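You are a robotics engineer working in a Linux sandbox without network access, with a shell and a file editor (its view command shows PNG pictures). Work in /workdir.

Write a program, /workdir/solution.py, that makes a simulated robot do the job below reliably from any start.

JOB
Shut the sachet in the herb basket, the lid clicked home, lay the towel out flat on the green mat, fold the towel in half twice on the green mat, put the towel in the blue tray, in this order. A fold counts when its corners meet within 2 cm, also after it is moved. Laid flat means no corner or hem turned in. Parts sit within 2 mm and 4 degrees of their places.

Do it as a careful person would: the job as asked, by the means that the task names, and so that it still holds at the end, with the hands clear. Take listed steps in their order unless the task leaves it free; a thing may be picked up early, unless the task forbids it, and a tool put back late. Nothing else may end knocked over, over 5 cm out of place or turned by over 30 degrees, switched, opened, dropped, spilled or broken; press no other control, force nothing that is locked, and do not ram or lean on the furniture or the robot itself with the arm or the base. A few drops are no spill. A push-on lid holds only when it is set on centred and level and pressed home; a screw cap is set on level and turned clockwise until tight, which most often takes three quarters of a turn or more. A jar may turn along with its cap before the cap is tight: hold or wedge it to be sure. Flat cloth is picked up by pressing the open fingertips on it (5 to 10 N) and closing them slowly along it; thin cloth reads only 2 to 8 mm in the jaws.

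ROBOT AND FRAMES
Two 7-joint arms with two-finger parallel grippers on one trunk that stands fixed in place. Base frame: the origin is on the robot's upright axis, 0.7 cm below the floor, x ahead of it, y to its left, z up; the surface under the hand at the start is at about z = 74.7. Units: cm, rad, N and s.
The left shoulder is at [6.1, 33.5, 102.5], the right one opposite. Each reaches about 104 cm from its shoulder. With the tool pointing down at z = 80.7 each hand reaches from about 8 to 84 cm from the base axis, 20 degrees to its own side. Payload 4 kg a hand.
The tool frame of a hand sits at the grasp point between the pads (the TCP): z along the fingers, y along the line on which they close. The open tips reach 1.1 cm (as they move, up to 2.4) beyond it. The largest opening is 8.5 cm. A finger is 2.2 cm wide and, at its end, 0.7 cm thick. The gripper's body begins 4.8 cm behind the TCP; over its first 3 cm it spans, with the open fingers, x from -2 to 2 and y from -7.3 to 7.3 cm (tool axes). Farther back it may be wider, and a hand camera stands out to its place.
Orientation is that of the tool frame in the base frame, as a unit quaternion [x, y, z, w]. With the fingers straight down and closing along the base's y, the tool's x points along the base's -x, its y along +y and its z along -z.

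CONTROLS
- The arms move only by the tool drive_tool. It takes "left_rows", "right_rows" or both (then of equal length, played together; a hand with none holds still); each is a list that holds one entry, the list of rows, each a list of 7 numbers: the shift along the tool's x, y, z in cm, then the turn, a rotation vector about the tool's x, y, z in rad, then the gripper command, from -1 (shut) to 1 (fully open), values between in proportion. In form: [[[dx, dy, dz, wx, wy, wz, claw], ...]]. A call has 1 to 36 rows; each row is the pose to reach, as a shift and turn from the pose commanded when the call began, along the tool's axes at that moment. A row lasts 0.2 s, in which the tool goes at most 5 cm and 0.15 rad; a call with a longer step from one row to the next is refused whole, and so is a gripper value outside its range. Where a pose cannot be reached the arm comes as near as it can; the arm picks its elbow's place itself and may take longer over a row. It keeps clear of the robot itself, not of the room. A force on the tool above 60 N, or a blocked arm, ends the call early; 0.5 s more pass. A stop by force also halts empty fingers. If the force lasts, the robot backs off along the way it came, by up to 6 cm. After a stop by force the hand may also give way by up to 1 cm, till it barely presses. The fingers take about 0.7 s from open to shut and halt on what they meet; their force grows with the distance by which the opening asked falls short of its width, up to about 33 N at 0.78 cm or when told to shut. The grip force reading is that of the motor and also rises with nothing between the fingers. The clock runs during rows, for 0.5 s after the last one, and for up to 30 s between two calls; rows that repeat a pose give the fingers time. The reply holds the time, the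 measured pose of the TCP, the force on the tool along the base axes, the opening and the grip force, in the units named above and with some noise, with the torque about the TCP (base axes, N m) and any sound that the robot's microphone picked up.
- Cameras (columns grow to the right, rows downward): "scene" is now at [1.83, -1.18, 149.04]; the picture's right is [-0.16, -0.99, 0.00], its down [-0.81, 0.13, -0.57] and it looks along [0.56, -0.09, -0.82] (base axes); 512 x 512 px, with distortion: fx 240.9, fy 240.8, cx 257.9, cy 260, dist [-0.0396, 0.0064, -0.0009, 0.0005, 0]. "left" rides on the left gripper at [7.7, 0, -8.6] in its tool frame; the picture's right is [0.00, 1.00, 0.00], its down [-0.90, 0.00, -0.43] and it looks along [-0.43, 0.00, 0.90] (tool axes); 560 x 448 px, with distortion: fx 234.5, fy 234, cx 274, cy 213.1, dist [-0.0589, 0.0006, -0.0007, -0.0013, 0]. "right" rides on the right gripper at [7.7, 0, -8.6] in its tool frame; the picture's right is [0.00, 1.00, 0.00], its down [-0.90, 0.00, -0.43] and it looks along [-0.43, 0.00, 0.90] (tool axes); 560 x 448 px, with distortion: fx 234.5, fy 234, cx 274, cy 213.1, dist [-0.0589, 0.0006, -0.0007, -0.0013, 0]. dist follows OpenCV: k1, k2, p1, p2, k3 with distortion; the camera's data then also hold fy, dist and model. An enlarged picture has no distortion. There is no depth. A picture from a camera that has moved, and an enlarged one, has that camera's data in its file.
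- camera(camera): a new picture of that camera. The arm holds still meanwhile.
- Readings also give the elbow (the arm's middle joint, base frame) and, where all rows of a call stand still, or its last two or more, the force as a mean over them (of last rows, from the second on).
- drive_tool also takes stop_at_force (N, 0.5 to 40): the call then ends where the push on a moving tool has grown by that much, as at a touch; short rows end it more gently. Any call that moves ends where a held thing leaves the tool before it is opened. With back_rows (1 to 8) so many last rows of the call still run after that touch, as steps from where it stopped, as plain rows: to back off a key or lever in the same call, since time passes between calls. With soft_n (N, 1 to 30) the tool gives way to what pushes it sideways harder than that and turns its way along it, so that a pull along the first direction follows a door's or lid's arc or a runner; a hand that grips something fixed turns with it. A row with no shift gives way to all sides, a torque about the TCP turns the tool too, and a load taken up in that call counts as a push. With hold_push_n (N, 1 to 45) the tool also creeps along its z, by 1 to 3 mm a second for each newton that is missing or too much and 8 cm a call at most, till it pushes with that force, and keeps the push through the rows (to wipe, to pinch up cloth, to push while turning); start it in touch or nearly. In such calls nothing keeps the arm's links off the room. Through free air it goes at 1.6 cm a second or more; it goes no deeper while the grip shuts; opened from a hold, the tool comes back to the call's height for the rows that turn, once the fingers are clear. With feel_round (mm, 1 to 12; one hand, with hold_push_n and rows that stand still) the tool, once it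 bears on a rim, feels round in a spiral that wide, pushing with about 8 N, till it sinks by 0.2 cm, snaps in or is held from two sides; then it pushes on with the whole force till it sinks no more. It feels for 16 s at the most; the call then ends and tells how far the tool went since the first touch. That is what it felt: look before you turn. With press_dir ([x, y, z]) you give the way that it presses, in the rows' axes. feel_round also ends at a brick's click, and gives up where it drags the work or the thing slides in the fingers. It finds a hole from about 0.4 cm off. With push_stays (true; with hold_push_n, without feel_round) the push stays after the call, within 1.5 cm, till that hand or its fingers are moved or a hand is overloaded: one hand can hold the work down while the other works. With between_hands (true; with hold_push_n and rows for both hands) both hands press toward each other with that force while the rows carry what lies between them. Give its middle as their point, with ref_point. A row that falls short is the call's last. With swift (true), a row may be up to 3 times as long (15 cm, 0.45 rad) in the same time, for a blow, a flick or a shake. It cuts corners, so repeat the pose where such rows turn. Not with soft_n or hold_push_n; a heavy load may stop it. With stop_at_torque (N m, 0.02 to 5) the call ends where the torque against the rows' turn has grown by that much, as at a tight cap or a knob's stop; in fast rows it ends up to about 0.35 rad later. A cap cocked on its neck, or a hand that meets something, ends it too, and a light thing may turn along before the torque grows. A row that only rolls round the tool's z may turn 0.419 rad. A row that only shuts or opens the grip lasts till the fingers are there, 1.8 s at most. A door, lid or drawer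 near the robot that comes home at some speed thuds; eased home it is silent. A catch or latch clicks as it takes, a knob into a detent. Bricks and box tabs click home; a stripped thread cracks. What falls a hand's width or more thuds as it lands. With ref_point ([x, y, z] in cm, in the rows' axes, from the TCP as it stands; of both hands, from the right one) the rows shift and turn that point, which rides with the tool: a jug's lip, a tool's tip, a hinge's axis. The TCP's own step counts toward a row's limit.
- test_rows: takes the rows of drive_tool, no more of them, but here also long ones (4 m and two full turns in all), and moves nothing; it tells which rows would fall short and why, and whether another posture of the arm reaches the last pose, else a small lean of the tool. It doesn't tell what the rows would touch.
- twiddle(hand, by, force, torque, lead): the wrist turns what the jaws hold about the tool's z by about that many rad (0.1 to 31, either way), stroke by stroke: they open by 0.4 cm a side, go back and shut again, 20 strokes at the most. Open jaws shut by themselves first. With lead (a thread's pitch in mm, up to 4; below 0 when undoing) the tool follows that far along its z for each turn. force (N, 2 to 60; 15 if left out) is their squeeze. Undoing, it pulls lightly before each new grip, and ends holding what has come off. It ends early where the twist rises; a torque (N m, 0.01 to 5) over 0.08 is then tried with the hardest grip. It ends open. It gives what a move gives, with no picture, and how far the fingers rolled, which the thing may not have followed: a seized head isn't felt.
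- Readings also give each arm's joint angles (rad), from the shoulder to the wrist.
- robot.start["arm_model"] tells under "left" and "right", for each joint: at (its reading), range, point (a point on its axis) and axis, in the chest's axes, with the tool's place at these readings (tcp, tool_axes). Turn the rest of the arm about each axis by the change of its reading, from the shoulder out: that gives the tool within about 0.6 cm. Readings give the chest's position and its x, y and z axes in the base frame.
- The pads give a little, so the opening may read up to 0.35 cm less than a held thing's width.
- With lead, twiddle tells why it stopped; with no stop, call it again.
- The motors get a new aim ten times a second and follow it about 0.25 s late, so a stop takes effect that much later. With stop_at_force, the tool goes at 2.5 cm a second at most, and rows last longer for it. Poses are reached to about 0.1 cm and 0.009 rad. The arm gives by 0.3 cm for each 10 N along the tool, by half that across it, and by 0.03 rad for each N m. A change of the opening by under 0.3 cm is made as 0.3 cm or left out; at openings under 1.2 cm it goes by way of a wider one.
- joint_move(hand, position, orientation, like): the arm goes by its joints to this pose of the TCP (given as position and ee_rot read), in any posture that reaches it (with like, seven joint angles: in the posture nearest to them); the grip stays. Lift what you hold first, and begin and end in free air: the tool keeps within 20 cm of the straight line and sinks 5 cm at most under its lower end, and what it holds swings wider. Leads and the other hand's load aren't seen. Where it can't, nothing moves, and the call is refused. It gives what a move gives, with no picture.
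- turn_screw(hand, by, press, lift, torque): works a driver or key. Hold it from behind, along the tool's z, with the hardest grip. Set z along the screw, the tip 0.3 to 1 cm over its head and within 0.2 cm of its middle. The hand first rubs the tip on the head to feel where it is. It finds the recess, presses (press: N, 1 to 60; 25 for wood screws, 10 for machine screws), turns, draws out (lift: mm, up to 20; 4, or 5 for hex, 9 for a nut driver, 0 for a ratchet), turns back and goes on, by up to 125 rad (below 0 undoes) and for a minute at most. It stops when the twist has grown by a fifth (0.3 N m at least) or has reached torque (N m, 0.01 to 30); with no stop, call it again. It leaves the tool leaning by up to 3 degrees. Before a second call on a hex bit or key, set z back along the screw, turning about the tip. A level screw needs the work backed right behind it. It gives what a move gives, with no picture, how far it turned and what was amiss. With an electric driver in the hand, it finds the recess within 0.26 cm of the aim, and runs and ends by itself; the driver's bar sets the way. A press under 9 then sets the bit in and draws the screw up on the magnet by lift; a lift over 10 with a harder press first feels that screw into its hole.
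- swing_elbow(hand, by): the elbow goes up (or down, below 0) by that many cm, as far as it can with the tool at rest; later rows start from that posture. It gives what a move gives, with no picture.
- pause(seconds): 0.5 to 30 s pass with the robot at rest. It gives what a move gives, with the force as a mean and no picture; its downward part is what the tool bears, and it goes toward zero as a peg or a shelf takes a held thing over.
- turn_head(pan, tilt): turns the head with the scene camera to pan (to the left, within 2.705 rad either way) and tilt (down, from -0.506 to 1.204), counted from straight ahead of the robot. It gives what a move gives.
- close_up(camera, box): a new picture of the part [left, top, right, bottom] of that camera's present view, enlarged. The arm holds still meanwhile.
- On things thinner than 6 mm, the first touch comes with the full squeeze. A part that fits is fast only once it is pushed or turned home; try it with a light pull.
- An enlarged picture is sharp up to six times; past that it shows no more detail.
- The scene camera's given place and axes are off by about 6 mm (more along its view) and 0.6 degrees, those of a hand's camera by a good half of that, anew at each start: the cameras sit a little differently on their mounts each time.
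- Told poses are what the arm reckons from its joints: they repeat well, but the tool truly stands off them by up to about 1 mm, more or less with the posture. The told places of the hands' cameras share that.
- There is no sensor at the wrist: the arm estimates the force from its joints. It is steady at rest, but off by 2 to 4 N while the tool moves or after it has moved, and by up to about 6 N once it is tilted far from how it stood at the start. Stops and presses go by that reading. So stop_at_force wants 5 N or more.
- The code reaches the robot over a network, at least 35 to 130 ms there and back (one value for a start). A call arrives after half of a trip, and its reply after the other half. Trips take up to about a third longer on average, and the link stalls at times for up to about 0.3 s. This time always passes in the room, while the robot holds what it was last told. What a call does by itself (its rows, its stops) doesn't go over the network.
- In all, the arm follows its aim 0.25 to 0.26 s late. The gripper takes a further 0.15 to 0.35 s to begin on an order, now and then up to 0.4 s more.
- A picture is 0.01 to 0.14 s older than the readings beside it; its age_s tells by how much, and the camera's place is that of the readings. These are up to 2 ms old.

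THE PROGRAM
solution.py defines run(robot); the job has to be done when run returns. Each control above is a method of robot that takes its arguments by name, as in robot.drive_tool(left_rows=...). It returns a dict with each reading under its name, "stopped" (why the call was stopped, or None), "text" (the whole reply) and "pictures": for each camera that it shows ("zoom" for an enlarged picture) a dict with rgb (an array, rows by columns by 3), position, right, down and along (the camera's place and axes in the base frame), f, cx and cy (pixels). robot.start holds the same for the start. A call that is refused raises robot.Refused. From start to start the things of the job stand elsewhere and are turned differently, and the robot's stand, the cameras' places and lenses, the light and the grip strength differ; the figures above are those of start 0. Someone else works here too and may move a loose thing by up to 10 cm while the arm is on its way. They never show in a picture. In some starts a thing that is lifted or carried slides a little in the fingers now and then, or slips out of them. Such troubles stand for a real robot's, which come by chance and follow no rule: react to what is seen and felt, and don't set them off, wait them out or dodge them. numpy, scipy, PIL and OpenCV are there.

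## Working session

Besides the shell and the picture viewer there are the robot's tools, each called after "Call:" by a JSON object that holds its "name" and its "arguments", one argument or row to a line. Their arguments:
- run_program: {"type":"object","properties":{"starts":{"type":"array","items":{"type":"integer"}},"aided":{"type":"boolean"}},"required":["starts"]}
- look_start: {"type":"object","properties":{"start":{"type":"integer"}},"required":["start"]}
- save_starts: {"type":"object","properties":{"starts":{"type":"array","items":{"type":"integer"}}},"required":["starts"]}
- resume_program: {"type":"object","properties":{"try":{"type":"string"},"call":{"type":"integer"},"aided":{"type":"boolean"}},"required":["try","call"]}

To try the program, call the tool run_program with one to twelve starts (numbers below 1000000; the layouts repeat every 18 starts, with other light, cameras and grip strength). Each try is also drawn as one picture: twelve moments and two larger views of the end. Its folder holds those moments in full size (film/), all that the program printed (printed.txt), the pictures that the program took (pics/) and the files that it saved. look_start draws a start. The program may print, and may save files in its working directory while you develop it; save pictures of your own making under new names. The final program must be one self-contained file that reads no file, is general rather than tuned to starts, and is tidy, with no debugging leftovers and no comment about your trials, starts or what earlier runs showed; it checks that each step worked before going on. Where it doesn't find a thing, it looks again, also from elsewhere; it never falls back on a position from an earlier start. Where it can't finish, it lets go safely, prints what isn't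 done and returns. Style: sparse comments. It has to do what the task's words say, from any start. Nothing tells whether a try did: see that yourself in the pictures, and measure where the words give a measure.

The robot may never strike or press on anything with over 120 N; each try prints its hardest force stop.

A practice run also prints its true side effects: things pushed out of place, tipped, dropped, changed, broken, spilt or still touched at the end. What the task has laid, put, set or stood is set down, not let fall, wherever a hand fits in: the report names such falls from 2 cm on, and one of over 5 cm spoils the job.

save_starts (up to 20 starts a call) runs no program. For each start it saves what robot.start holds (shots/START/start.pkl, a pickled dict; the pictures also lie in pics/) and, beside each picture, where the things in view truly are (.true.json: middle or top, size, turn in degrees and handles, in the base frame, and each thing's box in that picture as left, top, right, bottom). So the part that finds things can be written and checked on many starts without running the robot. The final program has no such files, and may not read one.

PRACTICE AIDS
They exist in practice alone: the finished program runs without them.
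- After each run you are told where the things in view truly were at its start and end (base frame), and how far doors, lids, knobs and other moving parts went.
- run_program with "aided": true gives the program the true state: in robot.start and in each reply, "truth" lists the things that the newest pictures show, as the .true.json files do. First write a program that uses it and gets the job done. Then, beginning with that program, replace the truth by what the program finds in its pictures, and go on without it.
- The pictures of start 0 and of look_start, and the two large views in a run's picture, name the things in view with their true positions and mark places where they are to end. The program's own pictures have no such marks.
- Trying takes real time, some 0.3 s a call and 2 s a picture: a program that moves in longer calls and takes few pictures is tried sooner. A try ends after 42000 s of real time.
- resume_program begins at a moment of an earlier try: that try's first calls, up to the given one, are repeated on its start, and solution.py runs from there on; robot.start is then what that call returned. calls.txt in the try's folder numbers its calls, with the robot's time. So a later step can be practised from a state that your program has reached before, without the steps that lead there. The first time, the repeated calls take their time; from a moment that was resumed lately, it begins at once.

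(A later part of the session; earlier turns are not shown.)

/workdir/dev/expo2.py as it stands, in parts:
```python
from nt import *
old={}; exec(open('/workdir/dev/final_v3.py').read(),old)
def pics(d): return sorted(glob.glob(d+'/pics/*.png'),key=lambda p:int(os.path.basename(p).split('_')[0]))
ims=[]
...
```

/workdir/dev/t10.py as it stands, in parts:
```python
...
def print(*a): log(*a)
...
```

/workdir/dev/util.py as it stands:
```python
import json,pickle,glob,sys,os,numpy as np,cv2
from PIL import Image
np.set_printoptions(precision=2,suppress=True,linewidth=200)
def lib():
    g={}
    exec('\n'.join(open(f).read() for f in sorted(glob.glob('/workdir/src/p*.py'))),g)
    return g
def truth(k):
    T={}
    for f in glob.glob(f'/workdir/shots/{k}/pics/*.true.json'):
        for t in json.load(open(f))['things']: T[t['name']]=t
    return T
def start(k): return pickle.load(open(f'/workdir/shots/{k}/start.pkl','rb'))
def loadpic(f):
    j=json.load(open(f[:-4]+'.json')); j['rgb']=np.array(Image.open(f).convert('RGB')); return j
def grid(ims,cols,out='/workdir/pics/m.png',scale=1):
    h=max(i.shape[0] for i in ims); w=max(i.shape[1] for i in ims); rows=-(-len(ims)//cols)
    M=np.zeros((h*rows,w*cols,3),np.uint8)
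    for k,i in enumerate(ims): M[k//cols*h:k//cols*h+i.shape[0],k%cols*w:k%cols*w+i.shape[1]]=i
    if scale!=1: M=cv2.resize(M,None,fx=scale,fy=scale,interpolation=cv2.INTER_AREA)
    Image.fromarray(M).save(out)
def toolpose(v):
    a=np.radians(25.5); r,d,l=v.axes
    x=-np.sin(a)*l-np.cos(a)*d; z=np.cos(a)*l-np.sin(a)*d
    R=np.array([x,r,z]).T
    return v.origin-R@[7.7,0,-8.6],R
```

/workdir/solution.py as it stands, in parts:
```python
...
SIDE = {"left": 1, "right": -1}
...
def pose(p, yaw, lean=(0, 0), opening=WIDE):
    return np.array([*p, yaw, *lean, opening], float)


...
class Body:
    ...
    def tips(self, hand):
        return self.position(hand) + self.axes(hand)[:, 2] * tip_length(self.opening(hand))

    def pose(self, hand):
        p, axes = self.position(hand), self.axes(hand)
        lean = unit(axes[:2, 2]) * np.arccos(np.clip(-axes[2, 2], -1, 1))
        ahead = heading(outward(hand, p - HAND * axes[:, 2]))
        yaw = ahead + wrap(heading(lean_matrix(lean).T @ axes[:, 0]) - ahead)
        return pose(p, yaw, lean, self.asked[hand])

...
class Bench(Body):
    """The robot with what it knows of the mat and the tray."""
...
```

```bash
cd /workdir; cat > /tmp/a.py <<'E'
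import sys; sys.path.insert(0,'/workdir/dev')
from util import *
ims=[]
for d in ('145','143'):
    d=f'/workdir/runs/076_start{d}'
    fs=sorted(glob.glob(d+'/pics/*.png'),key=lambda p:int(os.path.basename(p).split('_')[0]))
    z=[b for a,b in zip(fs,fs[1:]) if 'scene' in a and 'zoom' in b][1:]
    for f in z:
        im=np.array(Image.open(f).convert('RGB').resize((200,200),Image.LANCZOS)); cv2.putText(im,d.split('start')[1]+' '+os.path.basename(f)[:3],(2,12),0,0.45,(255,255,255),1); ims.append(im)
grid(ims,8)
ims=[np.array(Image.open(f'/workdir/runs/076_start145/pics/{n}.png').convert('RGB')) for n in ('283_zoom','288_left')]
grid(ims,2,'/workdir/pics/n.png')
E
python3 /tmp/a.py
```

```text
(no output)
```

View /workdir/pics/m.png

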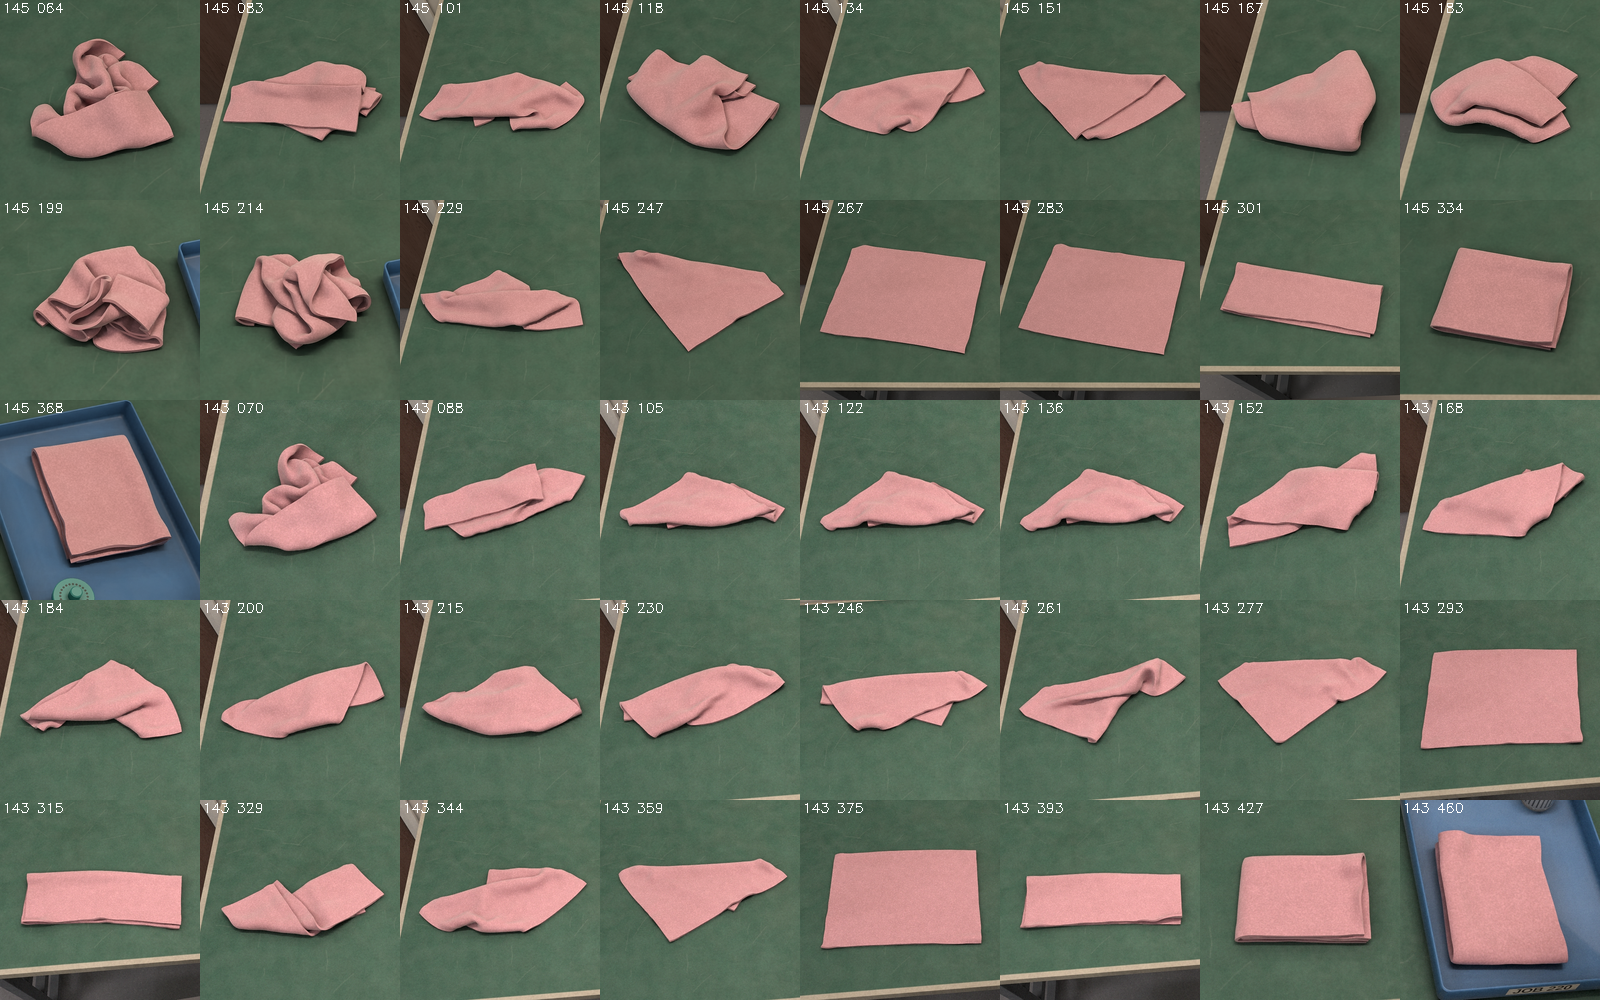

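View /workdir/pics/n.png

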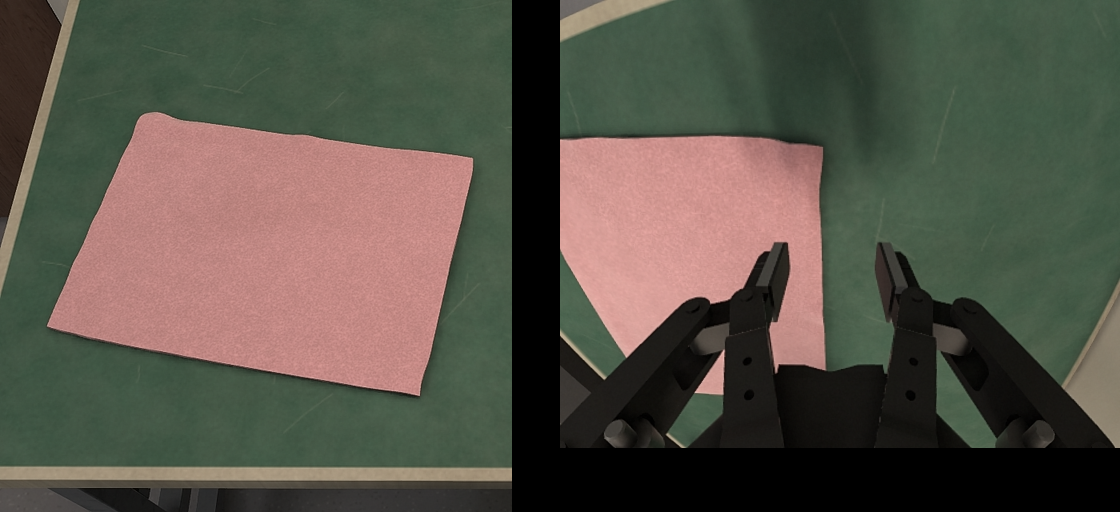

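```bash
cd /workdir; ls dev; cat dev/corr.py; cat dev/mk.sh; cat dev/tl.py dev/t1.py dev/t10.py dev/t12.py; python3 dev/corr.py | tail -70
```

```text
_cal.py
_p.py
b1.py
b2.py
b3.py
b4.py
base0.py
c1.py
corn.py
corr.py
cyc.py
dbg.py
det.py
dry.py
dry2.py
ds.pkl
ds.py
dz.py
dz2.py
e1.py
e10.py
e11.py
e12.py
e13.py
e14.py
e15.py
e16.py
e17.py
e18.py
e19.py
e2.py
e3.py
e4.py
e5.py
e6.py
e7.py
e8.py
e9.py
emp.py
expo.py
expo2.py
f2.py
fails.py
feat.py
fin.py
final_v1.py
final_v2.py
final_v3.py
final_v4.py
gap.py
gap2.py
gap3.py
hooks.py
jt.py
last.py
lastz.py
lay.py
lint.py
masks.py
mc.py
mk.sh
mont.py
mv.py
nb.py
nt.py
outl.pkl
pairs.py
pick.py
pinches.py
reach.py
rej.py
rep.py
res.sh
s40.py
seq.py
show.sh
sites.py
sp.py
src_ctx3
src_ctx4
src_ctx5
src_ctx6
src_ctx7a
src_ctx8a
src_longside
stages.py
sum.sh
sum2.sh
t1.py
t10.py
t11.py
t12.py
t13.py
t2.py
t3.py
t4.py
t5.py
t6.py
t7.py
t8.py
t9.py
tail.py
tg.py
tl.py
trays.py
util.py
v.py
var.py
z.py
zs.py
import re,glob,sys,numpy as np
np.set_printoptions(precision=2,suppress=True,linewidth=200)
rows=[]
for f in sorted(sum((glob.glob(f'runs/{r}_*/log.txt') for r in sys.argv[1:]),[])):
    F1=F2=None
    for l in open(f):
        v=[float(x) for x in re.findall(r'-?\d+\.\d*',l)]
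        if l.startswith('>> F1') : F1=v[:6]; F2=None
        if l.startswith('>> F2') and F1 and F2 is None: F2=v[:10]; rows.append([f.split('/')[1],F1,F2,None])
        if l.startswith('>> T') and F2 and rows[-1][3] is None: rows[-1][3]=v[:10]
for n,a,b,t in rows:
    print(f'{n:12} L({a[0]:4} {a[1]:4}) R({a[3]:4} {a[4]:4}) | S({b[0]:4} {b[1]:4}) D({b[3]-b[6]:4.1f} {b[4]-b[7]:4.1f}) top({b[6]:4} {b[7]:4}) {b[9]}', '' if t is None else f'| S({t[0]:4} {t[1]:4}) D({t[3]-t[6]:4.1f} {t[4]-t[7]:4.1f}) top({t[6]:4} {t[7]:4}) {t[9]}')
import os
if os.environ.get('REG'):
    R=[r for r in rows if r[2][9]<2.2]
    A=np.array([[1,a[0],a[1],a[3],a[4]] for n,a,b,t in R])
    for name,y in dict(Dout=[b[3]-b[6] for n,a,b,t in R],Dal=[b[4]-b[7] for n,a,b,t in R],Sout=[b[0] for n,a,b,t in R],Sal=[b[1] for n,a,b,t in R],topo=[b[6] for n,a,b,t in R],topa=[b[7] for n,a,b,t in R]).items():
        x=np.linalg.lstsq(A,y,rcond=None)[0]; print(name,x,'sd',np.std(y).round(2),np.std(A@x-y).round(2),len(y))
    print(A.mean(0),A.std(0))
#!/bin/bash
cd /workdir; cat src/p*.py dev/hooks.py "$@" dev/tail.py > solution.py; python3 dev/lint.py; date
def tr(b):
    t=b.truth['towel']; return np.array(t['own_corners']),t['lies_open'],round(t['top_z']-b.z,1)
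def around(cls,name,before=None,after=None):
    f=getattr(cls,name)
    def g(s,*a,**k):
        if before: before(s,*a,**k)
        r=f(s,*a,**k)
        if after: after(s,r,*a,**k)
        return r
    setattr(cls,name,g)
def snap(b,r=16,c=None):
    v=b.look('scene'); c=b.truth['towel']['centre'] if c is None else c
    b.zoom('scene',v,[np.add(c,d) for d in itertools.product((-r,r),(-r,r),(0,))])
def _take(s,grips):
    C=tr(s.bench)[0][:,:2]; o=[]
    for h,(c,*_) in grips.items():
        d=np.linalg.norm(C-c.place,axis=1); o.append(f'{h[0]}:c{d.argmin()}+{d.min():.1f}')
    if not s.stage: log('>> take',*o)
def _took(s,r,grips):
    if s.stage: log('>> o',*[s.bench.opening(h) for h in grips])
    if s.stage=='T' and DETAIL: detail(s,'grip',grips)
def detail(s,tag,hands):
    b=s.bench; snap(b,9 if len(hands)==1 else 22,np.mean([b.tips(h) for h in hands],axis=0)); C=tr(b)[0][s.K]
    log('%%',s.stage,tag,*[fm(s,C[k]-C[1]) for k in (2,3,0)],'tips',*[fm(s,b.tips(h)-C[1]) for h in hands],*[b.opening(h) for h in hands])
DETAIL=True
TowelWork.stage=None
around(TowelWork,'take',_take,_took)
def _rel(s,hands,away):
    if s.stage and DETAIL: detail(s,'held',hands)
around(TowelWork,'release',_rel)
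def _flat(w,o):
    w.stage=None; C,op,top=tr(w.bench)
    log('>> open',op,'top',top,'area',round(area(o)/1175,2),'true',np.linalg.norm(C-np.roll(C,1,0),axis=1))
around(TowelWork,'flat_edges',_flat)
def _cn(s,c,hand,grip):
    place=grip.corner.place
    C=tr(s.bench)[0]; k=np.linalg.norm(C[:,:2]-c.place,axis=1).argmin()
    log('corner',hand,k,'err',c.place-C[k,:2],'prior',place-C[k,:2],'h',round(C[k,2]-s.bench.z,1),'flaw',round(c.flaw,1))
around(TowelWork,'corner_near',None,_cn)
def order(w):
    C=tr(w.bench)[0][:,:2]; m=C.mean(0)
    return [int(np.argmax((C-m)@(w.along*a+w.out*o))) for a,o in ((1,-1),(-1,-1),(-1,1),(1,1))]
def fm(w,d): return '(%.1f %.1f %.1f)'%(d[:2]@w.out,-d[:2]@w.along,d[2])
def rel(w,o,*a):
    if not w.stage: return
    C=tr(w.bench)[0][w.K]
    if w.stage=='T' and hasattr(w,'turn'): C=C@Rotation.from_rotvec([0,0,w.turn]).as_matrix()
    s=fm(w,C[3]-C[0])+fm(w,C[2]-C[1]) if w.stage=='F1' else ''.join(fm(w,C[k]-C[1]) for k in (2,3,0))+' max %.1f'%max(norm((a-b)[:2]) for a in C for b in C)
    log('>>',w.stage,s,'top',tr(w.bench)[2],bounding_box(o)[2].round(1))
around(TowelWork,'survey',None,rel)
def _f1(w,*a): w.K=order(w); w.stage='F1'; log('K',w.K)
around(TowelWork,'fold_lengthwise',_f1)
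def _fc(w,r,size,*a): w.stage='F2' if size[0]>30 else 'T'
around(TowelWork,'folded_corners',None,_fc)
def _carry(w,grips,ways,turn=0.0,lean=None): w.turn=turn
around(TowelWork,'carry',_carry)
def _tray(b,r,hand):
    t=b.truth['blue tray']; log('tray err',b.tray-(t.get('centre') or t.get('top'))[:2],b.basket[:2]-b.truth['herb basket']['centre'][:2])
around(Bench,'inspect_tray',None,_tray)
LIMIT=4000
def _rdy(b,r): log('z',round(b.z,2),b.mount_error['left'],b.mount_error['right'])
around(Bench,'get_ready',None,_rdy)
def _run(w): log('site',w.site,round(heading(w.out),1))
around(TowelWork,'run',_run)
DETAIL=False
def _sq(w,hand,corner,edge):
    w.bench.look('scene'); C=tr(w.bench)[0][w.K]; M=np.array([edge,-left_of(edge)]).T
    log('>> J',''.join('(%.1f %.1f)'%tuple((C[k]-C[1])[:2]@M) for k in (2,3,0)),'%.1f'%max(norm((a-b)[:2]) for a in C for b in C))
around(TowelWork,'square_up',_sq,lambda w,r,*a:_sq(w,*a))
LIMIT=6000
def print(*a): log(*a)
_wrun=TowelWork.run
def _twice(w):
    for k in range(CYCLES):
        w.rounds=iter(range(30)); w.cycle=k; log('>> |||'); _wrun(w)
TowelWork.run=_twice
CYCLES=2
around(TowelWork,'fetch',lambda w,o:log('>> fetch'))
import pickle
_W=[None,0,None]
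def _cc(w,hand,corner,layers): _W[0]=w; _W[1]+=1; _W[2]=(hand,layers)
around(TowelWork,'check_corners',_cc)
_lc=layer_corners
def layer_corners(over,sl,corner,z,mat):
    P=_lc(over,sl,corner,z,mat); w,n,(hand,layers)=_W
    C=tr(w.bench)[0][w.K][[0,1,2,3] if layers==4 else [3,0] if hand=='left' else [2,1]]
    pickle.dump(dict(place=corner.place,inward=corner.inward,z=z,C=C,mat=mat,views=[v.__dict__ for v in [over,*sl]]),open(f'note{n}.pkl','wb'))
    log('>> G%s%d %.1f/%.1f/%.1f'%(hand[0],layers,max([0]+[norm(a-b) for a in P for b in P]),max(norm((a-b)[:2]) for a in C for b in C),max(norm(a-b) for a in C for b in C)))
    return P
LIMIT=9000
```

```bash
cd /workdir; for f in dz dz2 t13 t11 zs; do echo "--- $f"; cat dev/$f.py; done; ls -lt dev | head -20; cat dev/hooks.py dev/tail.py; ls runs | tail -60 | tr '\n' ' '
```

```text
--- dz
import re,glob,sys,numpy as np,collections
np.set_printoptions(precision=2,suppress=True,linewidth=200)
R=collections.defaultdict(lambda:([],[])); S={}
for f in sorted(glob.glob('runs/*/log.txt')):
    r=f.split('/')[1][:3]; last=None
    if r<sys.argv[1]: continue
    for l in open(f):
        v=[float(x) for x in re.findall(r'-?\d+\.\d*',l)]
        for k,t in enumerate(('>> F2','>> T')):
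            if l.startswith(t) and len(v)>9 and v[9]<3 and last!=t:
                C=np.r_[[[0,0,0]],np.reshape(v[:9],(3,3))]; R[r][k].append([v[2],v[5],v[8],v[9],np.linalg.norm(C[:,None]-C,axis=2).max()]); last=t
        if l.startswith('>> F1'): last=None
    s=open(f.replace('log.txt','solution.py')).read()
    S[r]=re.findall(r'BITES? = (.{0,52})',s)[:1]+re.findall(r'heading\(out\), ([\d.]+)',s)
for r,(a,b) in R.items():
    if len(a)>2: print(r,len(a),np.mean(a,0),len(b),np.mean(b,0) if b else '',S[r])
--- dz2
import re,glob,sys,ast,numpy as np,collections
G=collections.defaultdict(list); H=collections.defaultdict(list)
for f in sorted(glob.glob('runs/*/log.txt')):
    r=f.split('/')[1]
    if r[:3]<'043': continue
    takes=[];K=None;F2=None;flat=None
    for l in open(f):
        v=[float(x) for x in re.findall(r'-?\d+\.\d*',l)]
        if l.startswith('>> take'): takes.append([(int(a),float(b)) for a,b in re.findall(r':c(\d)\+([\d.]+)',l)])
        if re.match(r'#\d+ camera',l) and '(' in l and K is None: flat=np.array(ast.literal_eval(l[l.index('('):])[0])
        if l.startswith('K '):
            if K: break
            K=ast.literal_eval(l[2:])
        if l.startswith('>> F2') and F2 is None and len(v)>9: F2=v
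        if l.startswith('>> T') and F2 and len(v)>9:
            if K and F2[9]<2.5 and v[9]<2.5:
                n=''.join('dp'[len(t)-1] for t in takes if any(a==K[0] and b<1.5 for a,b in t))
                a,b=flat[1,:2]-flat[0,:2],flat[2,:2]-flat[1,:2]; face=int(np.sign(a[0]*b[1]-a[1]*b[0]))
                G[(r[:3]=='073','d' in n,min(n.count('p'),3))].append((F2[8],v[8])); H[(K[0],face)].append((F2[8],v[8]))
            break
for k in sorted(G): print('wide,dragged,pairs',k,len(G[k]),np.mean(G[k],0).round(2),np.std(G[k],0).round(2))
for k in sorted(H): print('corner,face',k,len(H[k]),np.mean(H[k],0).round(2),np.std(H[k],0).round(2))
--- t13
def _pick(w):
    TowelWork.EDGE_INSET=(4.2,5.5)[int(round(w.bench.robot.start['left_position'][0]*100))%2]; log('>> inset',w.EDGE_INSET)
around(TowelWork,'run',_pick)
TowelWork.CORNER_GAP=2.6
--- t11
import json
def run(robot):
    b=setup(robot); b.look('scene'); C=tr(b)[0]; mid=np.array(b.truth['towel']['centre'][:2]); print(C-[0,0,b.z]); log('z',round(b.z,2))
    w=TowelWork(b); o=w.survey(2.0); box=rectangle(*bounding_box(o)); k=int(np.linalg.norm(box-C.mean(0)[:2],axis=1).argmin())
    p=box[k]; a,c=(unit(p-box[(k+j)%4]) for j in (1,-1)); d=unit(a+c); hand='right'
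    json.dump(dict(p=p.tolist(),a=a.tolist(),c=c.tolist()),open('corner.json','w'))
    for off in (7,13):
        yaw=heading(outward(hand,p))
        q=reaching(hand,at(p+d*off,b.z+8.5),yaw,opening=WIDE)
        ahead=yaw; yaw=ahead+np.clip(wrap(heading(d)-ahead),-2.2,2.2)
        q=reaching(hand,at(p+d*off-7.7*towards(yaw),b.z+8.5),yaw,opening=WIDE)
        cam=q[:3]+tool_axes(q)@[7.7,0,-8.6]; q=moved(q,at(p+d*off-cam[:2],0))
        b.go(hand,moved(q,UP*8),q); v=b.look(hand)
        b.zoom(hand,v,[at(p-2*d,b.z+1.3)+dd for dd in itertools.product((-4,4),(-4,4),(0,))])
--- zs
import re,ast,sys,numpy as np
np.set_printoptions(precision=1,suppress=True,linewidth=200,floatmode='fixed')
for d in sys.argv[1:]:
    o=[];K=None;last=''
    for l in open(d+'/log.txt'):
        if l.startswith('z '): z=float(l.split()[1])
        if l.startswith('>> take'): last=re.sub(r'\+[\d.]+|:c','',l[8:].strip())
        if re.match(r'#\d+ (camera|close_up)',l) and '(' in l: C=np.array(ast.literal_eval(l[l.index('('):])[0])
        if l.startswith('K '): K=ast.literal_eval(l[2:]); o=[K,last,C[K,2]-z]
        if l.startswith(('>> F1','>> F2','>> T')): o+=[l[3:5],C[K,2]-z]
    print(d[5:].ljust(12),*o)
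total 8700
-rw-r--r-- 1 agent agent   60286 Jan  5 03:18 final_v4.py
-rw-r--r-- 1 agent agent    1734 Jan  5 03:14 expo2.py
-rw-r--r-- 1 agent agent    1056 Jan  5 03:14 expo.py
-rw-r--r-- 1 agent agent    1369 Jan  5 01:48 dz2.py
-rw-r--r-- 1 agent agent     494 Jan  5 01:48 stages.py
-rw-r--r-- 1 agent agent   59852 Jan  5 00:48 final_v3.py
-rw-r--r-- 1 agent agent     791 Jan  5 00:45 gap3.py
-rw-r--r-- 1 agent agent     193 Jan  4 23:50 t13.py
-rw-r--r-- 1 agent agent     683 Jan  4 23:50 t12.py
-rw-r--r-- 1 agent agent     908 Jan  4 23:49 dz.py
-rw-r--r-- 1 agent agent    1523 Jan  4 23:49 gap2.py
-rw-r--r-- 1 agent agent    1305 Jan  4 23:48 gap.py
-rw-r--r-- 1 agent agent    1232 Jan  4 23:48 nt.py
-rw-r--r-- 1 agent agent     954 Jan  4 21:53 t11.py
-rw-r--r-- 1 agent agent    1012 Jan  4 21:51 jt.py
-rw-r--r-- 1 agent agent     315 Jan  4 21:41 sp.py
-rw-r--r-- 1 agent agent   56729 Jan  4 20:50 final_v2.py
-rw-r--r-- 1 agent agent    2952 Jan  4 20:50 tl.py
-rwxr-xr-x 1 agent agent     243 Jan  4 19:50 sum2.sh

# ---- dev hooks
import time as _time, traceback as _tb, builtins as _b
_T0=_time.time()
np.set_printoptions(precision=2,suppress=True,linewidth=200)
_LOG=open('log.txt','w',buffering=1)
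def log(*a): _b.print(*a,file=_LOG)
def print(*a): _b.print(*a); log(*a)
_call=Body.call
Body.n=0; Body.truth={}; VERBOSE=False; LIMIT=1800
def call(s,control,**k):
    s.n+=1
    if _time.time()-_T0>LIMIT: raise TimeoutError
    if control=='joint_move': log('home',k['hand'],s.joints(k['hand']))
    out=_call(s,control,**k)
    if out.get('truth'): s.truth={**s.truth,**{t['name']:t for t in out['truth']}}
    if control not in('camera','close_up'):
        l=s.state
        hs=[h for h in SIDE if h+'_rows' in k or k.get('hand')==h]
        extra=[x.replace("the force on the tool changed by as much as was asked","FORCE").split("; the commanded")[0][:170] for x in l['text'].split('\n') if x and not x.startswith(('left_','right_','time','chest','head','left joints','right joints','truth'))]
        (print if VERBOSE or any('FORCE' not in e for e in extra) else log)(f"#{s.n} t={l['time']:.1f}", *[f"| {h[0].upper()} {l[h+'_position']} F{l.get(h+'_mean force') or l[h+'_wrist_force']} o={l[h+'_opening']} g={l[h+'_gripper_force']}" for h in hs], *extra)
    else:
        t={t['name']:t for t in out.get('truth') or []}.get('towel')
        log(f"#{s.n} {control} {k['camera']}", (t['own_corners'],t['lies_open'],t['top_z']) if t else '')
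    return out
Body.call=call

_run=run
def run(robot):
    try: _run(robot)
    except Exception as e:
        print('EXC',repr(e),[(f.name,f.lineno) for f in _tb.extract_tb(e.__traceback__)][-5:])
    print('real',round(_time.time()-_T0))
072_start100 072_start101 072_start102 072_start104 072_start105 072_start106 072_start108 072_start109 072_start110 072_start111 072_start78 072_start81 073_start84 073_start87 073_start88 073_start89 073_start90 073_start91 073_start92 073_start93 073_start94 073_start95 073_start96 073_start97 074_start112 074_start113 074_start114 074_start115 074_start116 074_start117 074_start118 074_start119 074_start120 074_start121 074_start122 074_start123 075_start124 075_start125 075_start126 075_start127 075_start128 075_start129 075_start130 075_start131 075_start132 075_start133 075_start134 075_start135 076_start129 076_start134 076_start136 076_start137 076_start138 076_start139 076_start140 076_start141 076_start142 076_start143 076_start144 076_start145 
```

```bash
cd /workdir; python3 dev/dz.py 043; python3 dev/dz2.py; python3 dev/zs.py runs/072_* runs/073_*; grep -n "def setup" -A22 dev/*.py | head -60
```

```text
043 12 [0.64 1.16 2.42 1.44 2.51] 9 [0.53 0.86 2.14 1.96 2.58] ['{1: (3.0, 0.45), 2: (4.2, 0.8), 4: (5.8, 1.45)}  # b', '5.5', '5.5']
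045 7 [0.53 0.94 2.21 1.63 2.39] 4 [0.43 0.9  2.12 1.75 2.33] ['{1: (3.0, 0.45), 2: (4.2, 0.8), 4: (5.8, 1.45)}  # b', '5.5', '5.5']
048 12 [0.62 1.   2.14 1.48 2.23] 12 [0.44 0.64 2.07 1.62 2.29] ['{1: (3.0, 0.45), 2: (4.2, 0.8), 4: (5.8, 1.45)}  # b', '5.5', '5.5']
050 10 [0.61 0.91 2.14 1.34 2.35] 9 [0.46 0.71 2.   1.58 2.34] ['{1: (3.0, 0.45), 2: (4.2, 0.8), 4: (5.8, 1.45)}  # b', '5.5', '5.5']
052 11 [0.62 1.15 2.18 1.53 2.37] 10 [0.53 0.88 2.05 1.8  2.34] ['{1: (3.0, 0.45), 2: (4.2, 0.8), 4: (5.8, 1.45)}  # b', '5.5', '5.5']
053 12 [0.61 1.12 2.33 1.23 2.39] 12 [0.42 0.82 2.18 1.4  2.29] ['{1: (3.0, 0.45), 2: (4.2, 0.8), 4: (5.8, 1.45)}  # b', '5.5', '5.5']
064 12 [0.7  1.27 2.32 1.23 2.43] 12 [0.43 0.78 1.93 1.66 2.19] ['{1: (3.0, 0.45), 2: (4.2, 0.8), 4: (6.6, 1.45)}  # b', '5.5', '5.5']
068 23 [0.64 1.2  2.28 1.09 2.45] 23 [0.36 0.92 1.98 1.44 2.22] ['{1: (3.0, 0.45), 2: (4.2, 0.8), 4: (6.6, 1.45)}  # b', '5.5', '5.5']
069 25 [0.64 1.24 2.16 1.27 2.31] 25 [0.36 0.93 1.95 1.47 2.16] ['{1: (3.0, 0.45), 2: (4.2, 0.8), 4: (6.6, 1.45)}  # b', '5.5', '5.5']
072 24 [0.57 1.08 2.29 1.14 2.46] 24 [0.35 0.8  1.97 1.45 2.25] ['{1: (3.0, 0.45), 2: (4.2, 0.8), 4: (6.6, 1.45)}  # b', '5.5', '5.5']
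073 12 [0.63 1.23 2.14 1.3  2.37] 13 [0.22 0.93 1.95 1.57 2.25] ['{1: (3.0, 0.45), 2: (4.2, 0.8), 4: (6.6, 1.45)}  # b', '5.5', '5.5']
wide,dragged,pairs (False, False, 0) 3 [2.4  2.33] [0.36 0.24]
wide,dragged,pairs (False, False, 1) 21 [2.22 2.1 ] [0.33 0.21]
wide,dragged,pairs (False, False, 2) 13 [2.34 2.04] [0.31 0.24]
wide,dragged,pairs (False, False, 3) 7 [2.34 2.1 ] [0.26 0.26]
wide,dragged,pairs (False, True, 1) 2 [2.1  1.75] [0.2  0.25]
wide,dragged,pairs (False, True, 2) 35 [2.4  2.06] [0.38 0.32]
wide,dragged,pairs (False, True, 3) 19 [2.24 2.04] [0.32 0.26]
wide,dragged,pairs (True, False, 1) 1 [2.2 2.2] [0. 0.]
wide,dragged,pairs (True, False, 2) 2 [2.15 2.  ] [0.25 0.1 ]
wide,dragged,pairs (True, True, 2) 4 [2.17 1.92] [0.13 0.13]
wide,dragged,pairs (True, True, 3) 1 [2.5 2.2] [0. 0.]
corner,face (0, -1) 46 [2.53 2.22] [0.26 0.24]
corner,face (1, 1) 8 [2.1  2.01] [0.2  0.23]
corner,face (2, -1) 43 [2.23 2.  ] [0.23 0.16]
corner,face (3, 1) 11 [1.83 1.69] [0.32 0.29]
072_start100 [1, 2, 3, 0] l1 r2 [0.9 0.4 0.7 0.4] F1 [0.9 0.4 1.9 1.9] F2 [2.5 0.4 0.9 1.4] T  [2.8 0.8 1.0 1.9]
072_start101 [3, 0, 1, 2] l3 r0 [1.1 0.3 0.2 0.3] F1 [1.1 0.3 1.5 2.3] F2 [2.1 0.2 1.0 1.5] T  [2.5 0.6 1.0 1.5]
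072_start102 [3, 0, 1, 2] l3 r0 [0.7 0.5 1.4 0.3] F1 [0.6 0.6 1.2 2.6] F2 [2.5 0.5 1.0 1.2] T  [2.4 0.7 1.2 1.5]
072_start104 [2, 1, 0, 3] l2 r1 [0.3 0.3 0.4 0.3] F1 [0.3 0.3 2.7 1.7] F2 [2.7 0.3 1.1 1.5] T  [3.0 0.7 1.3 1.4]
072_start105 [0, 3, 2, 1] l0 r3 [0.4 0.3 0.6 0.3] F1 [0.3 0.3 1.0 2.7] F2 [2.8 0.3 0.9 1.2] T  [2.9 0.7 1.2 1.4]
072_start106 [3, 0, 1, 2] l3 r0 [0.3 0.4 1.2 0.5] F1 [0.3 0.3 1.0 1.9] F2 [2.4 0.3 0.9 1.8] T  [2.3 0.7 0.7 1.5]
072_start108 [2, 1, 0, 3] l2 r1 [0.3 0.3 0.3 0.3] F1 [0.3 0.3 2.7 2.1] F2 [2.7 0.3 0.9 1.3] T  [2.8 0.7 1.0 1.5]
072_start109 [3, 0, 1, 2] l3 r0 [1.1 1.2 1.0 0.3] F1 [1.1 1.0 1.2 2.1] F2 [1.9 0.6 1.0 1.3] T  [2.2 0.8 1.1 1.6]
072_start110 [0, 3, 2, 1] l1 r2 [0.2 0.4 0.4 0.2] F1 [0.2 0.2 1.3 2.3] F2 [2.9 0.2 0.9 1.6] T  [3.0 0.6 1.0 1.5]
072_start111 [3, 0, 1, 2] l2 r1 [0.5 0.7 1.5 0.3] F1 [0.5 0.6 0.9 2.1] F2 [2.2 0.3 0.6 1.1] T  [2.6 0.7 0.7 1.4]
072_start78  [0, 3, 2, 1] l1 r2 [0.3 0.3 0.3 0.3] F1 [0.3 0.3 1.0 2.3] F2 [3.0 0.3 0.7 1.6] T  [2.9 0.7 1.0 1.5]
072_start81  [3, 0, 1, 2] l2 r1 [0.4 0.7 0.8 0.2] F1 [0.4 0.7 1.1 2.1] F2 [2.3 0.4 0.8 1.1] T  [2.0 0.7 1.0 1.3]
073_start84  [0, 3, 2, 1] l0 r3 [0.3 0.4 0.3 0.3] F1 [0.3 0.3 0.8 2.2] F2 [2.8 0.3 0.8 1.5] T  [2.9 0.7 0.8 1.4]
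073_start87  [2, 1, 0, 3] l2 r1 [0.3 0.3 0.3 0.3] F1 [0.4 0.3 1.7 1.3] F2 [2.6 0.3 0.9 1.5] T  [2.4 0.7 0.9 1.6]
073_start88  [0, 3, 2, 1] l0 r3 [0.3 0.4 0.4 1.2] F1 [0.3 0.3 1.1 1.4] F2 [2.6 0.3 1.0 1.8] T  [2.7 0.7 0.7 1.7]
073_start89  [0, 3, 2, 1] l0 r3 [0.3 0.3 0.5 0.3] F1 [0.3 0.3 0.8 1.2] F2 [2.3 0.2 0.8 1.5] T  [2.7 0.7 1.0 1.5]
073_start90  [2, 1, 0, 3] l2 r1 [0.7 0.3 0.3 0.3] F1 [0.6 0.3 2.9 1.8] F2 [2.4 0.3 1.1 1.5] T  [2.7 0.7 0.8 1.4]
073_start91  [2, 1, 0, 3] l2 r1 [0.4 0.3 0.3 0.3] F1 [0.3 0.3 2.6 1.3] F2 [2.2 0.3 1.1 1.4] T  [2.8 0.7 1.0 1.5]
073_start92  [1, 2, 3, 0] l0 r3 [1.1 0.3 0.3 0.4] F1 [0.9 0.3 1.5 2.0] F2 [2.6 0.3 0.8 1.4] T  [2.6 0.7 0.7 1.5]
073_start93  [0, 3, 2, 1] l0 r3 [0.3 0.3 0.6 0.3] F1 [0.3 0.3 0.9 1.8] F2 [2.7 0.3 0.8 1.6] T  [2.6 0.7 1.0 1.5]
073_start94  [1, 2, 3, 0] l1 r2 [0.4 0.4 0.6 1.3] F1 [0.5 0.4 1.1 0.6] F2 [2.5 0.4 0.9 1.7] T  [2.7 0.8 0.7 1.9]
073_start95  [1, 2, 3, 0] l1 r2 [1.0 0.3 0.3 0.5] F1 [0.9 0.3 1.7 1.2] F2 [1.8 0.3 1.2 1.5] T  [2.2 0.7 1.1 1.9]
073_start96  [2, 1, 0, 3] l2 r1 [0.6 0.3 1.3 0.3] F1 [0.6 0.3 2.1 1.6] F2 [2.3 0.3 1.0 1.4] T  [2.7 0.7 0.8 1.5]
073_start97  [0, 3, 2, 1] l0 r3 [0.4 0.4 0.8 0.4] F1 [0.4 0.4 1.2 2.1] F2 [2.6 0.4 0.9 1.7] T  [2.9 0.7 1.1 1.6]
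dev/t8.py:1:def setup(robot):
dev/t8.py-2-    b=Bench(robot); b.look('scene'); b.look('right'); b.z=b.truth['green mat']['top'][2] if 'green mat' in b.truth else b.truth['return tray']['top'][2]-0.4
dev/t8.py-3-    b.asked={h:b.opening(h) for h in SIDE}
dev/t8.py-4-    b.postures={h:b.joints(h) for h in SIDE}; b.home=lambda h:0
dev/t8.py-5-    b.park(); b.find_bench(); b.calibrate('right'); b.park(); b.look('scene'); b.basket=np.array(b.truth['basket lid']['centre'])
dev/t8.py-6-    w=TowelWork(b); C=tr(b)[0]; k=int(C[:,2].argmax()); w.K={0:[0,3,2,1],1:[1,2,3,0],2:[2,1,0,3],3:[3,0,1,2]}[k]; w.stage='F2'
dev/t8.py-7-    return b,w
dev/t8.py-8-_log=log
dev/t8.py-9-def log(*a):
dev/t8.py-10-    _log(*a)
dev/t8.py-11-    if a[0].startswith(('>>','%%')): _b.print(*a)
dev/t8.py-12-def run(robot):
dev/t8.py-13-    b,w=setup(robot)
dev/t8.py-14-    w.square_up=lambda h,c,e:c
dev/t8.py-15-    w.put_away(); w.check_tray()
dev/t8.py-16-def _carried(w,r,grips,*a,**k): detail(w,'held',grips); snap(w.bench,16)
dev/t8.py-17-around(TowelWork,'carry',None,_carried)
--
dev/t9.py:1:def setup(robot):
dev/t9.py-2-    b=Bench(robot); b.look('scene'); b.z=b.truth['green mat']['top'][2] if 'green mat' in b.truth else b.truth['return tray']['top'][2]-0.4
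dev/t9.py-3-    b.asked={h:b.opening(h) for h in SIDE}
dev/t9.py-4-    b.postures={h:b.joints(h) for h in SIDE}; b.home=lambda h:0
dev/t9.py-5-    b.park(); b.find_bench(); return b
dev/t9.py-6-def sideview(b,hand,d,lean=0.75,r=6):
dev/t9.py-7-    b.look('scene'); C=tr(b)[0]; p=C.mean(0)
dev/t9.py-8-    ahead=heading(outward(hand,p)); yaw=ahead+wrap(heading(d)-ahead)
dev/t9.py-9-    q=pose([0,0,0],yaw,-d*lean)
dev/t9.py-10-    ax=tool_axes(q); cam=ax@[7.7,0,-8.6]
dev/t9.py-11-    tipz=(ax[:,2]*1.1)[2]
dev/t9.py-12-    want=at(p[:2]+d*17,b.z+8-tipz+cam[2])
dev/t9.py-13-    q=moved(q,want-cam)
dev/t9.py-14-    b.go(hand,moved(q,UP*8),q); v=b.look(hand)
dev/t9.py-15-    b.zoom(hand,v,[p+dd for dd in itertools.product((-r,r),(-r,r),(0,))])
dev/t9.py-16-    b.go(hand,moved(q,UP*8))
dev/t9.py-17-def run(robot):
dev/t9.py-18-    b=setup(robot); C=tr(b)[0]; mid=np.array(b.truth['towel']['centre'][:2]); print(C-[0,0,b.z])
dev/t9.py-19-    for d in (np.array([0,-1.]),unit([-0.7,-0.7])):
dev/t9.py-20-        with contextlib.suppress(Trouble): sideview(b,'right',d,0.5)
dev/t9.py-21-def show(b,tag,M):
dev/t9.py-22-    b.look('scene'); C=tr(b)[0][b.K]; print(tag,''.join('(%.1f %.1f %.1f)'%(*((C[k]-C[1])[:2]@M),C[k,2]-C[1,2]) for k in (2,3,0)),'h %.1f'%max(norm((a-c)[:2]) for a in C for c in C),'3d %.1f'%max(norm(a-c) for a in C for c in C)); return C
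dev/t9.py-23-def knead(b,hand,c,inward,side,w0,w1,force,first=0.6,w2=None):
```

```bash
cd /workdir; cat > /tmp/a.py <<'E'
import sys; sys.path.insert(0,'/workdir/dev')
from util import *
ims=[]
for d in sorted(glob.glob('/workdir/runs/076_*')):
    fs=sorted(glob.glob(d+'/pics/*.png'),key=lambda p:int(os.path.basename(p).split('_')[0]))
    f=fs[-1]
    im=np.array(Image.open(f).convert('RGB').resize((400,320),Image.LANCZOS)); cv2.putText(im,d.split('start')[1],(2,12),0,0.45,(255,255,255),1); ims.append(im)
grid(ims,4)
E
python3 /tmp/a.py
```

```text
(no output)
```

View /workdir/pics/m.png

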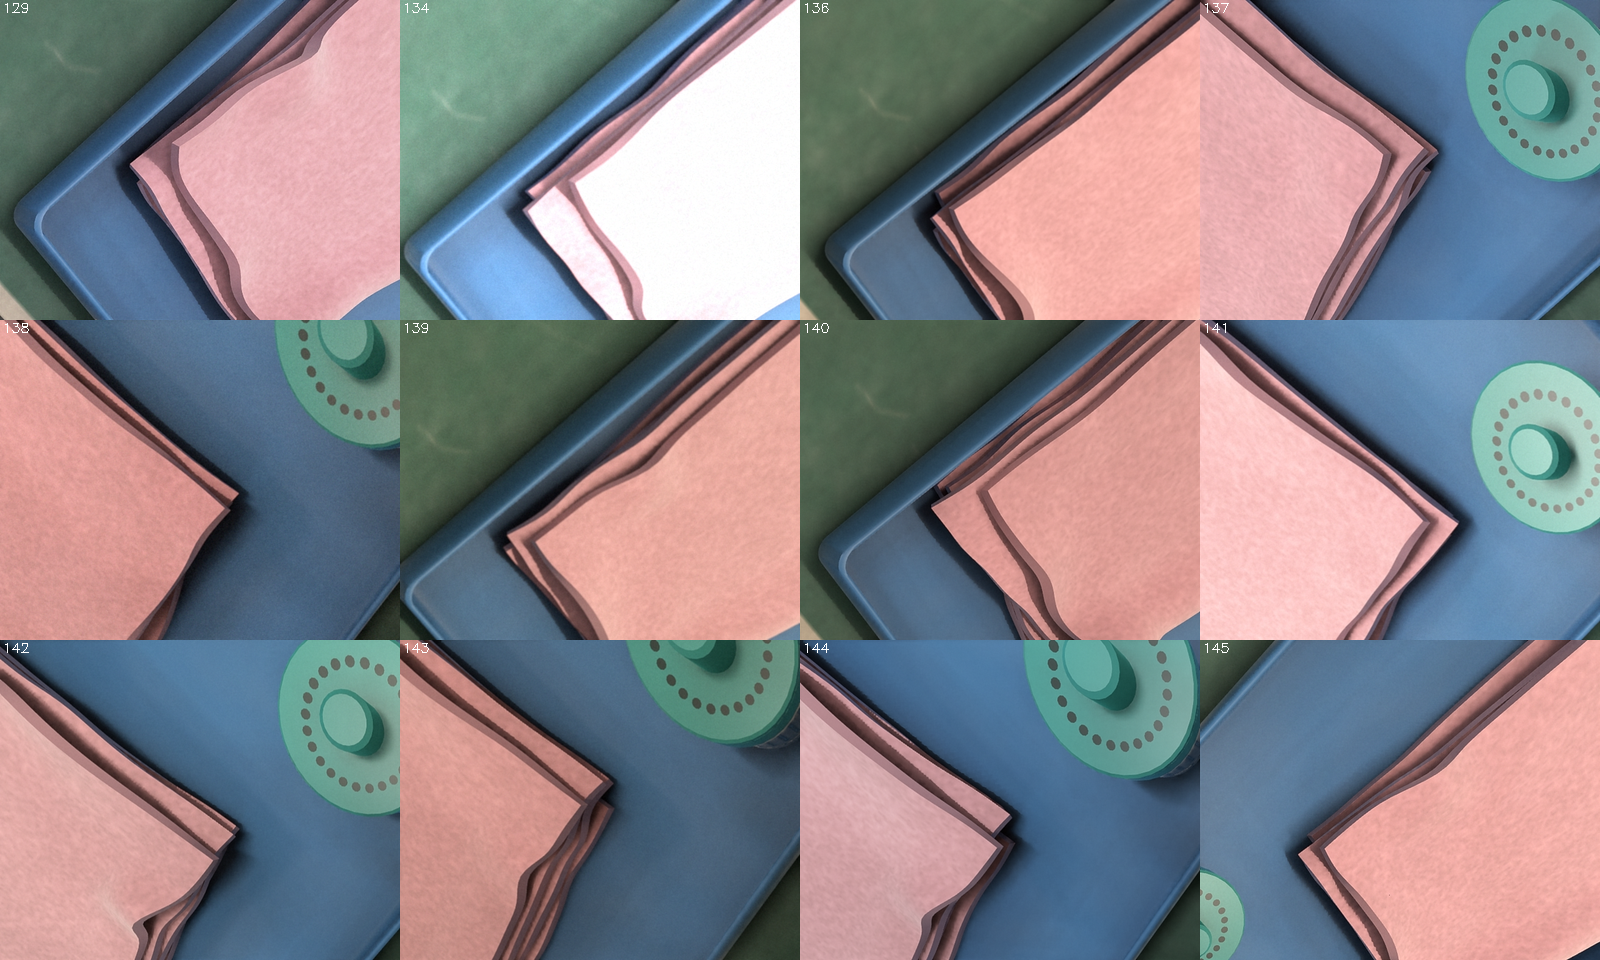

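```bash
cd /workdir; sed -n 21,80p dev/t9.py; for d in runs/*; do if grep -qs "3d " $d/printed.txt; then echo "== $d"; grep -h "3d " $d/printed.txt | cut -c1-110; fi; done | head -90; grep -l "def pat\b\|def pat(\|def press_down\|def smooth" runs/*/solution.py | head
```

```text
def show(b,tag,M):
    b.look('scene'); C=tr(b)[0][b.K]; print(tag,''.join('(%.1f %.1f %.1f)'%(*((C[k]-C[1])[:2]@M),C[k,2]-C[1,2]) for k in (2,3,0)),'h %.1f'%max(norm((a-c)[:2]) for a in C for c in C),'3d %.1f'%max(norm(a-c) for a in C for c in C)); return C
def knead(b,hand,c,inward,side,w0,w1,force,first=0.6,w2=None):
    ahead=heading(outward(hand,c)); yaw=ahead+wrap(heading(left_of(inward))-ahead,PI)
    p=c[:2]+side+inward*(first+w0/2); g=b.ground(p); w2=w2 or w0
    b.go(hand,*[reaching(hand,at(p,g+h),yaw,opening=w0) for h in (9,4.2)])
    b.go(hand,reaching(hand,at(p,g+0.8),yaw,opening=w0),step=0.4,stop_at_force=force)
    z=b.tips(hand)[2]
    b.drive({hand:[reaching(hand,at(p,z),yaw,opening=o) for o in [*np.linspace(w0,w1,6),w1,w1,w1,*np.linspace(w1,w2,6),w2,w2,w2]]})
    b.go(hand,reaching(hand,at(p,g+9),yaw,opening=w2),step=1.5)
def transfer(robot):
    b=setup(robot); b.calibrate('right'); b.park(); b.look('scene'); b.basket=np.array(b.truth['basket lid']['centre'])
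    w=TowelWork(b); C=tr(b)[0]; k=int(C[:,2].argmax()); b.K=w.K={0:[0,3,2,1],1:[1,2,3,0],2:[2,1,0,3],3:[3,0,1,2]}[k]; w.stage='F2'
    g=w.open_end(); out=g['right'].edge; show(b,'J',np.array([out,-left_of(out)]).T)
    w.put_away(g); out=towards(heading(out)+w.turn); return b,w,out,np.array([out,-left_of(out)]).T
def peek(b,d):
    with contextlib.suppress(Trouble): sideview(b,'right',d,0.45)
== runs/067_start52
J (0.4 0.3 0.6)(-0.0 0.6 1.1)(0.4 -0.0 2.3) h 0.8 3d 2.3
T (0.1 0.9 0.5)(0.3 1.8 0.7)(-0.4 0.4 1.9) h 1.8 3d 2.0
press (0.1 0.9 0.5)(0.3 1.9 0.8)(-0.3 0.5 1.9) h 1.9 3d 2.1
press (0.2 0.9 0.5)(0.4 1.9 0.7)(-0.2 0.4 1.9) h 1.9 3d 2.0
knead (0.2 0.9 0.5)(0.2 1.9 0.8)(-0.5 0.3 1.8) h 1.9 3d 2.1
knead (0.2 1.0 0.5)(0.3 2.0 0.8)(-0.5 0.6 1.7) h 2.0 3d 2.2
```

```bash
cd /workdir; cat src/p*.py > solution.py; cat >> solution.py <<'E'


def run(robot):
    np.set_printoptions(precision=2, suppress=True, linewidth=200)
    b = Bench(robot)
    print(robot.start["text"][:1500])
    print(robot.start["stopped"])
    for h in SIDE:
        print(h, b.pose(h), b.tips(h))
E
sed -n 259,274p runs/076_start143/calls.txt; sed -n 338,351p runs/076_start143/calls.txt
```

```text
259 541.7 s drive_tool
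260 541.9 s camera
261 541.9 s camera
262 543.2 s drive_tool
263 545.7 s drive_tool
264 547.9 s drive_tool
265 550.0 s drive_tool
266 555.5 s drive_tool
267 561.4 s drive_tool
268 563.1 s drive_tool
269 563.9 s drive_tool
270 564.6 s drive_tool
271 568.3 s drive_tool
272 575.9 s joint_move
273 585.3 s joint_move
274 585.3 s camera
338 728.2 s drive_tool
339 728.2 s camera
340 728.3 s camera
341 730.2 s drive_tool
342 732.4 s drive_tool
343 734.8 s drive_tool
344 736.9 s drive_tool
345 742.5 s drive_tool
346 746.4 s drive_tool
347 748.0 s drive_tool
348 749.1 s drive_tool
349 753.3 s drive_tool
350 756.3 s joint_move
351 756.3 s camera
```

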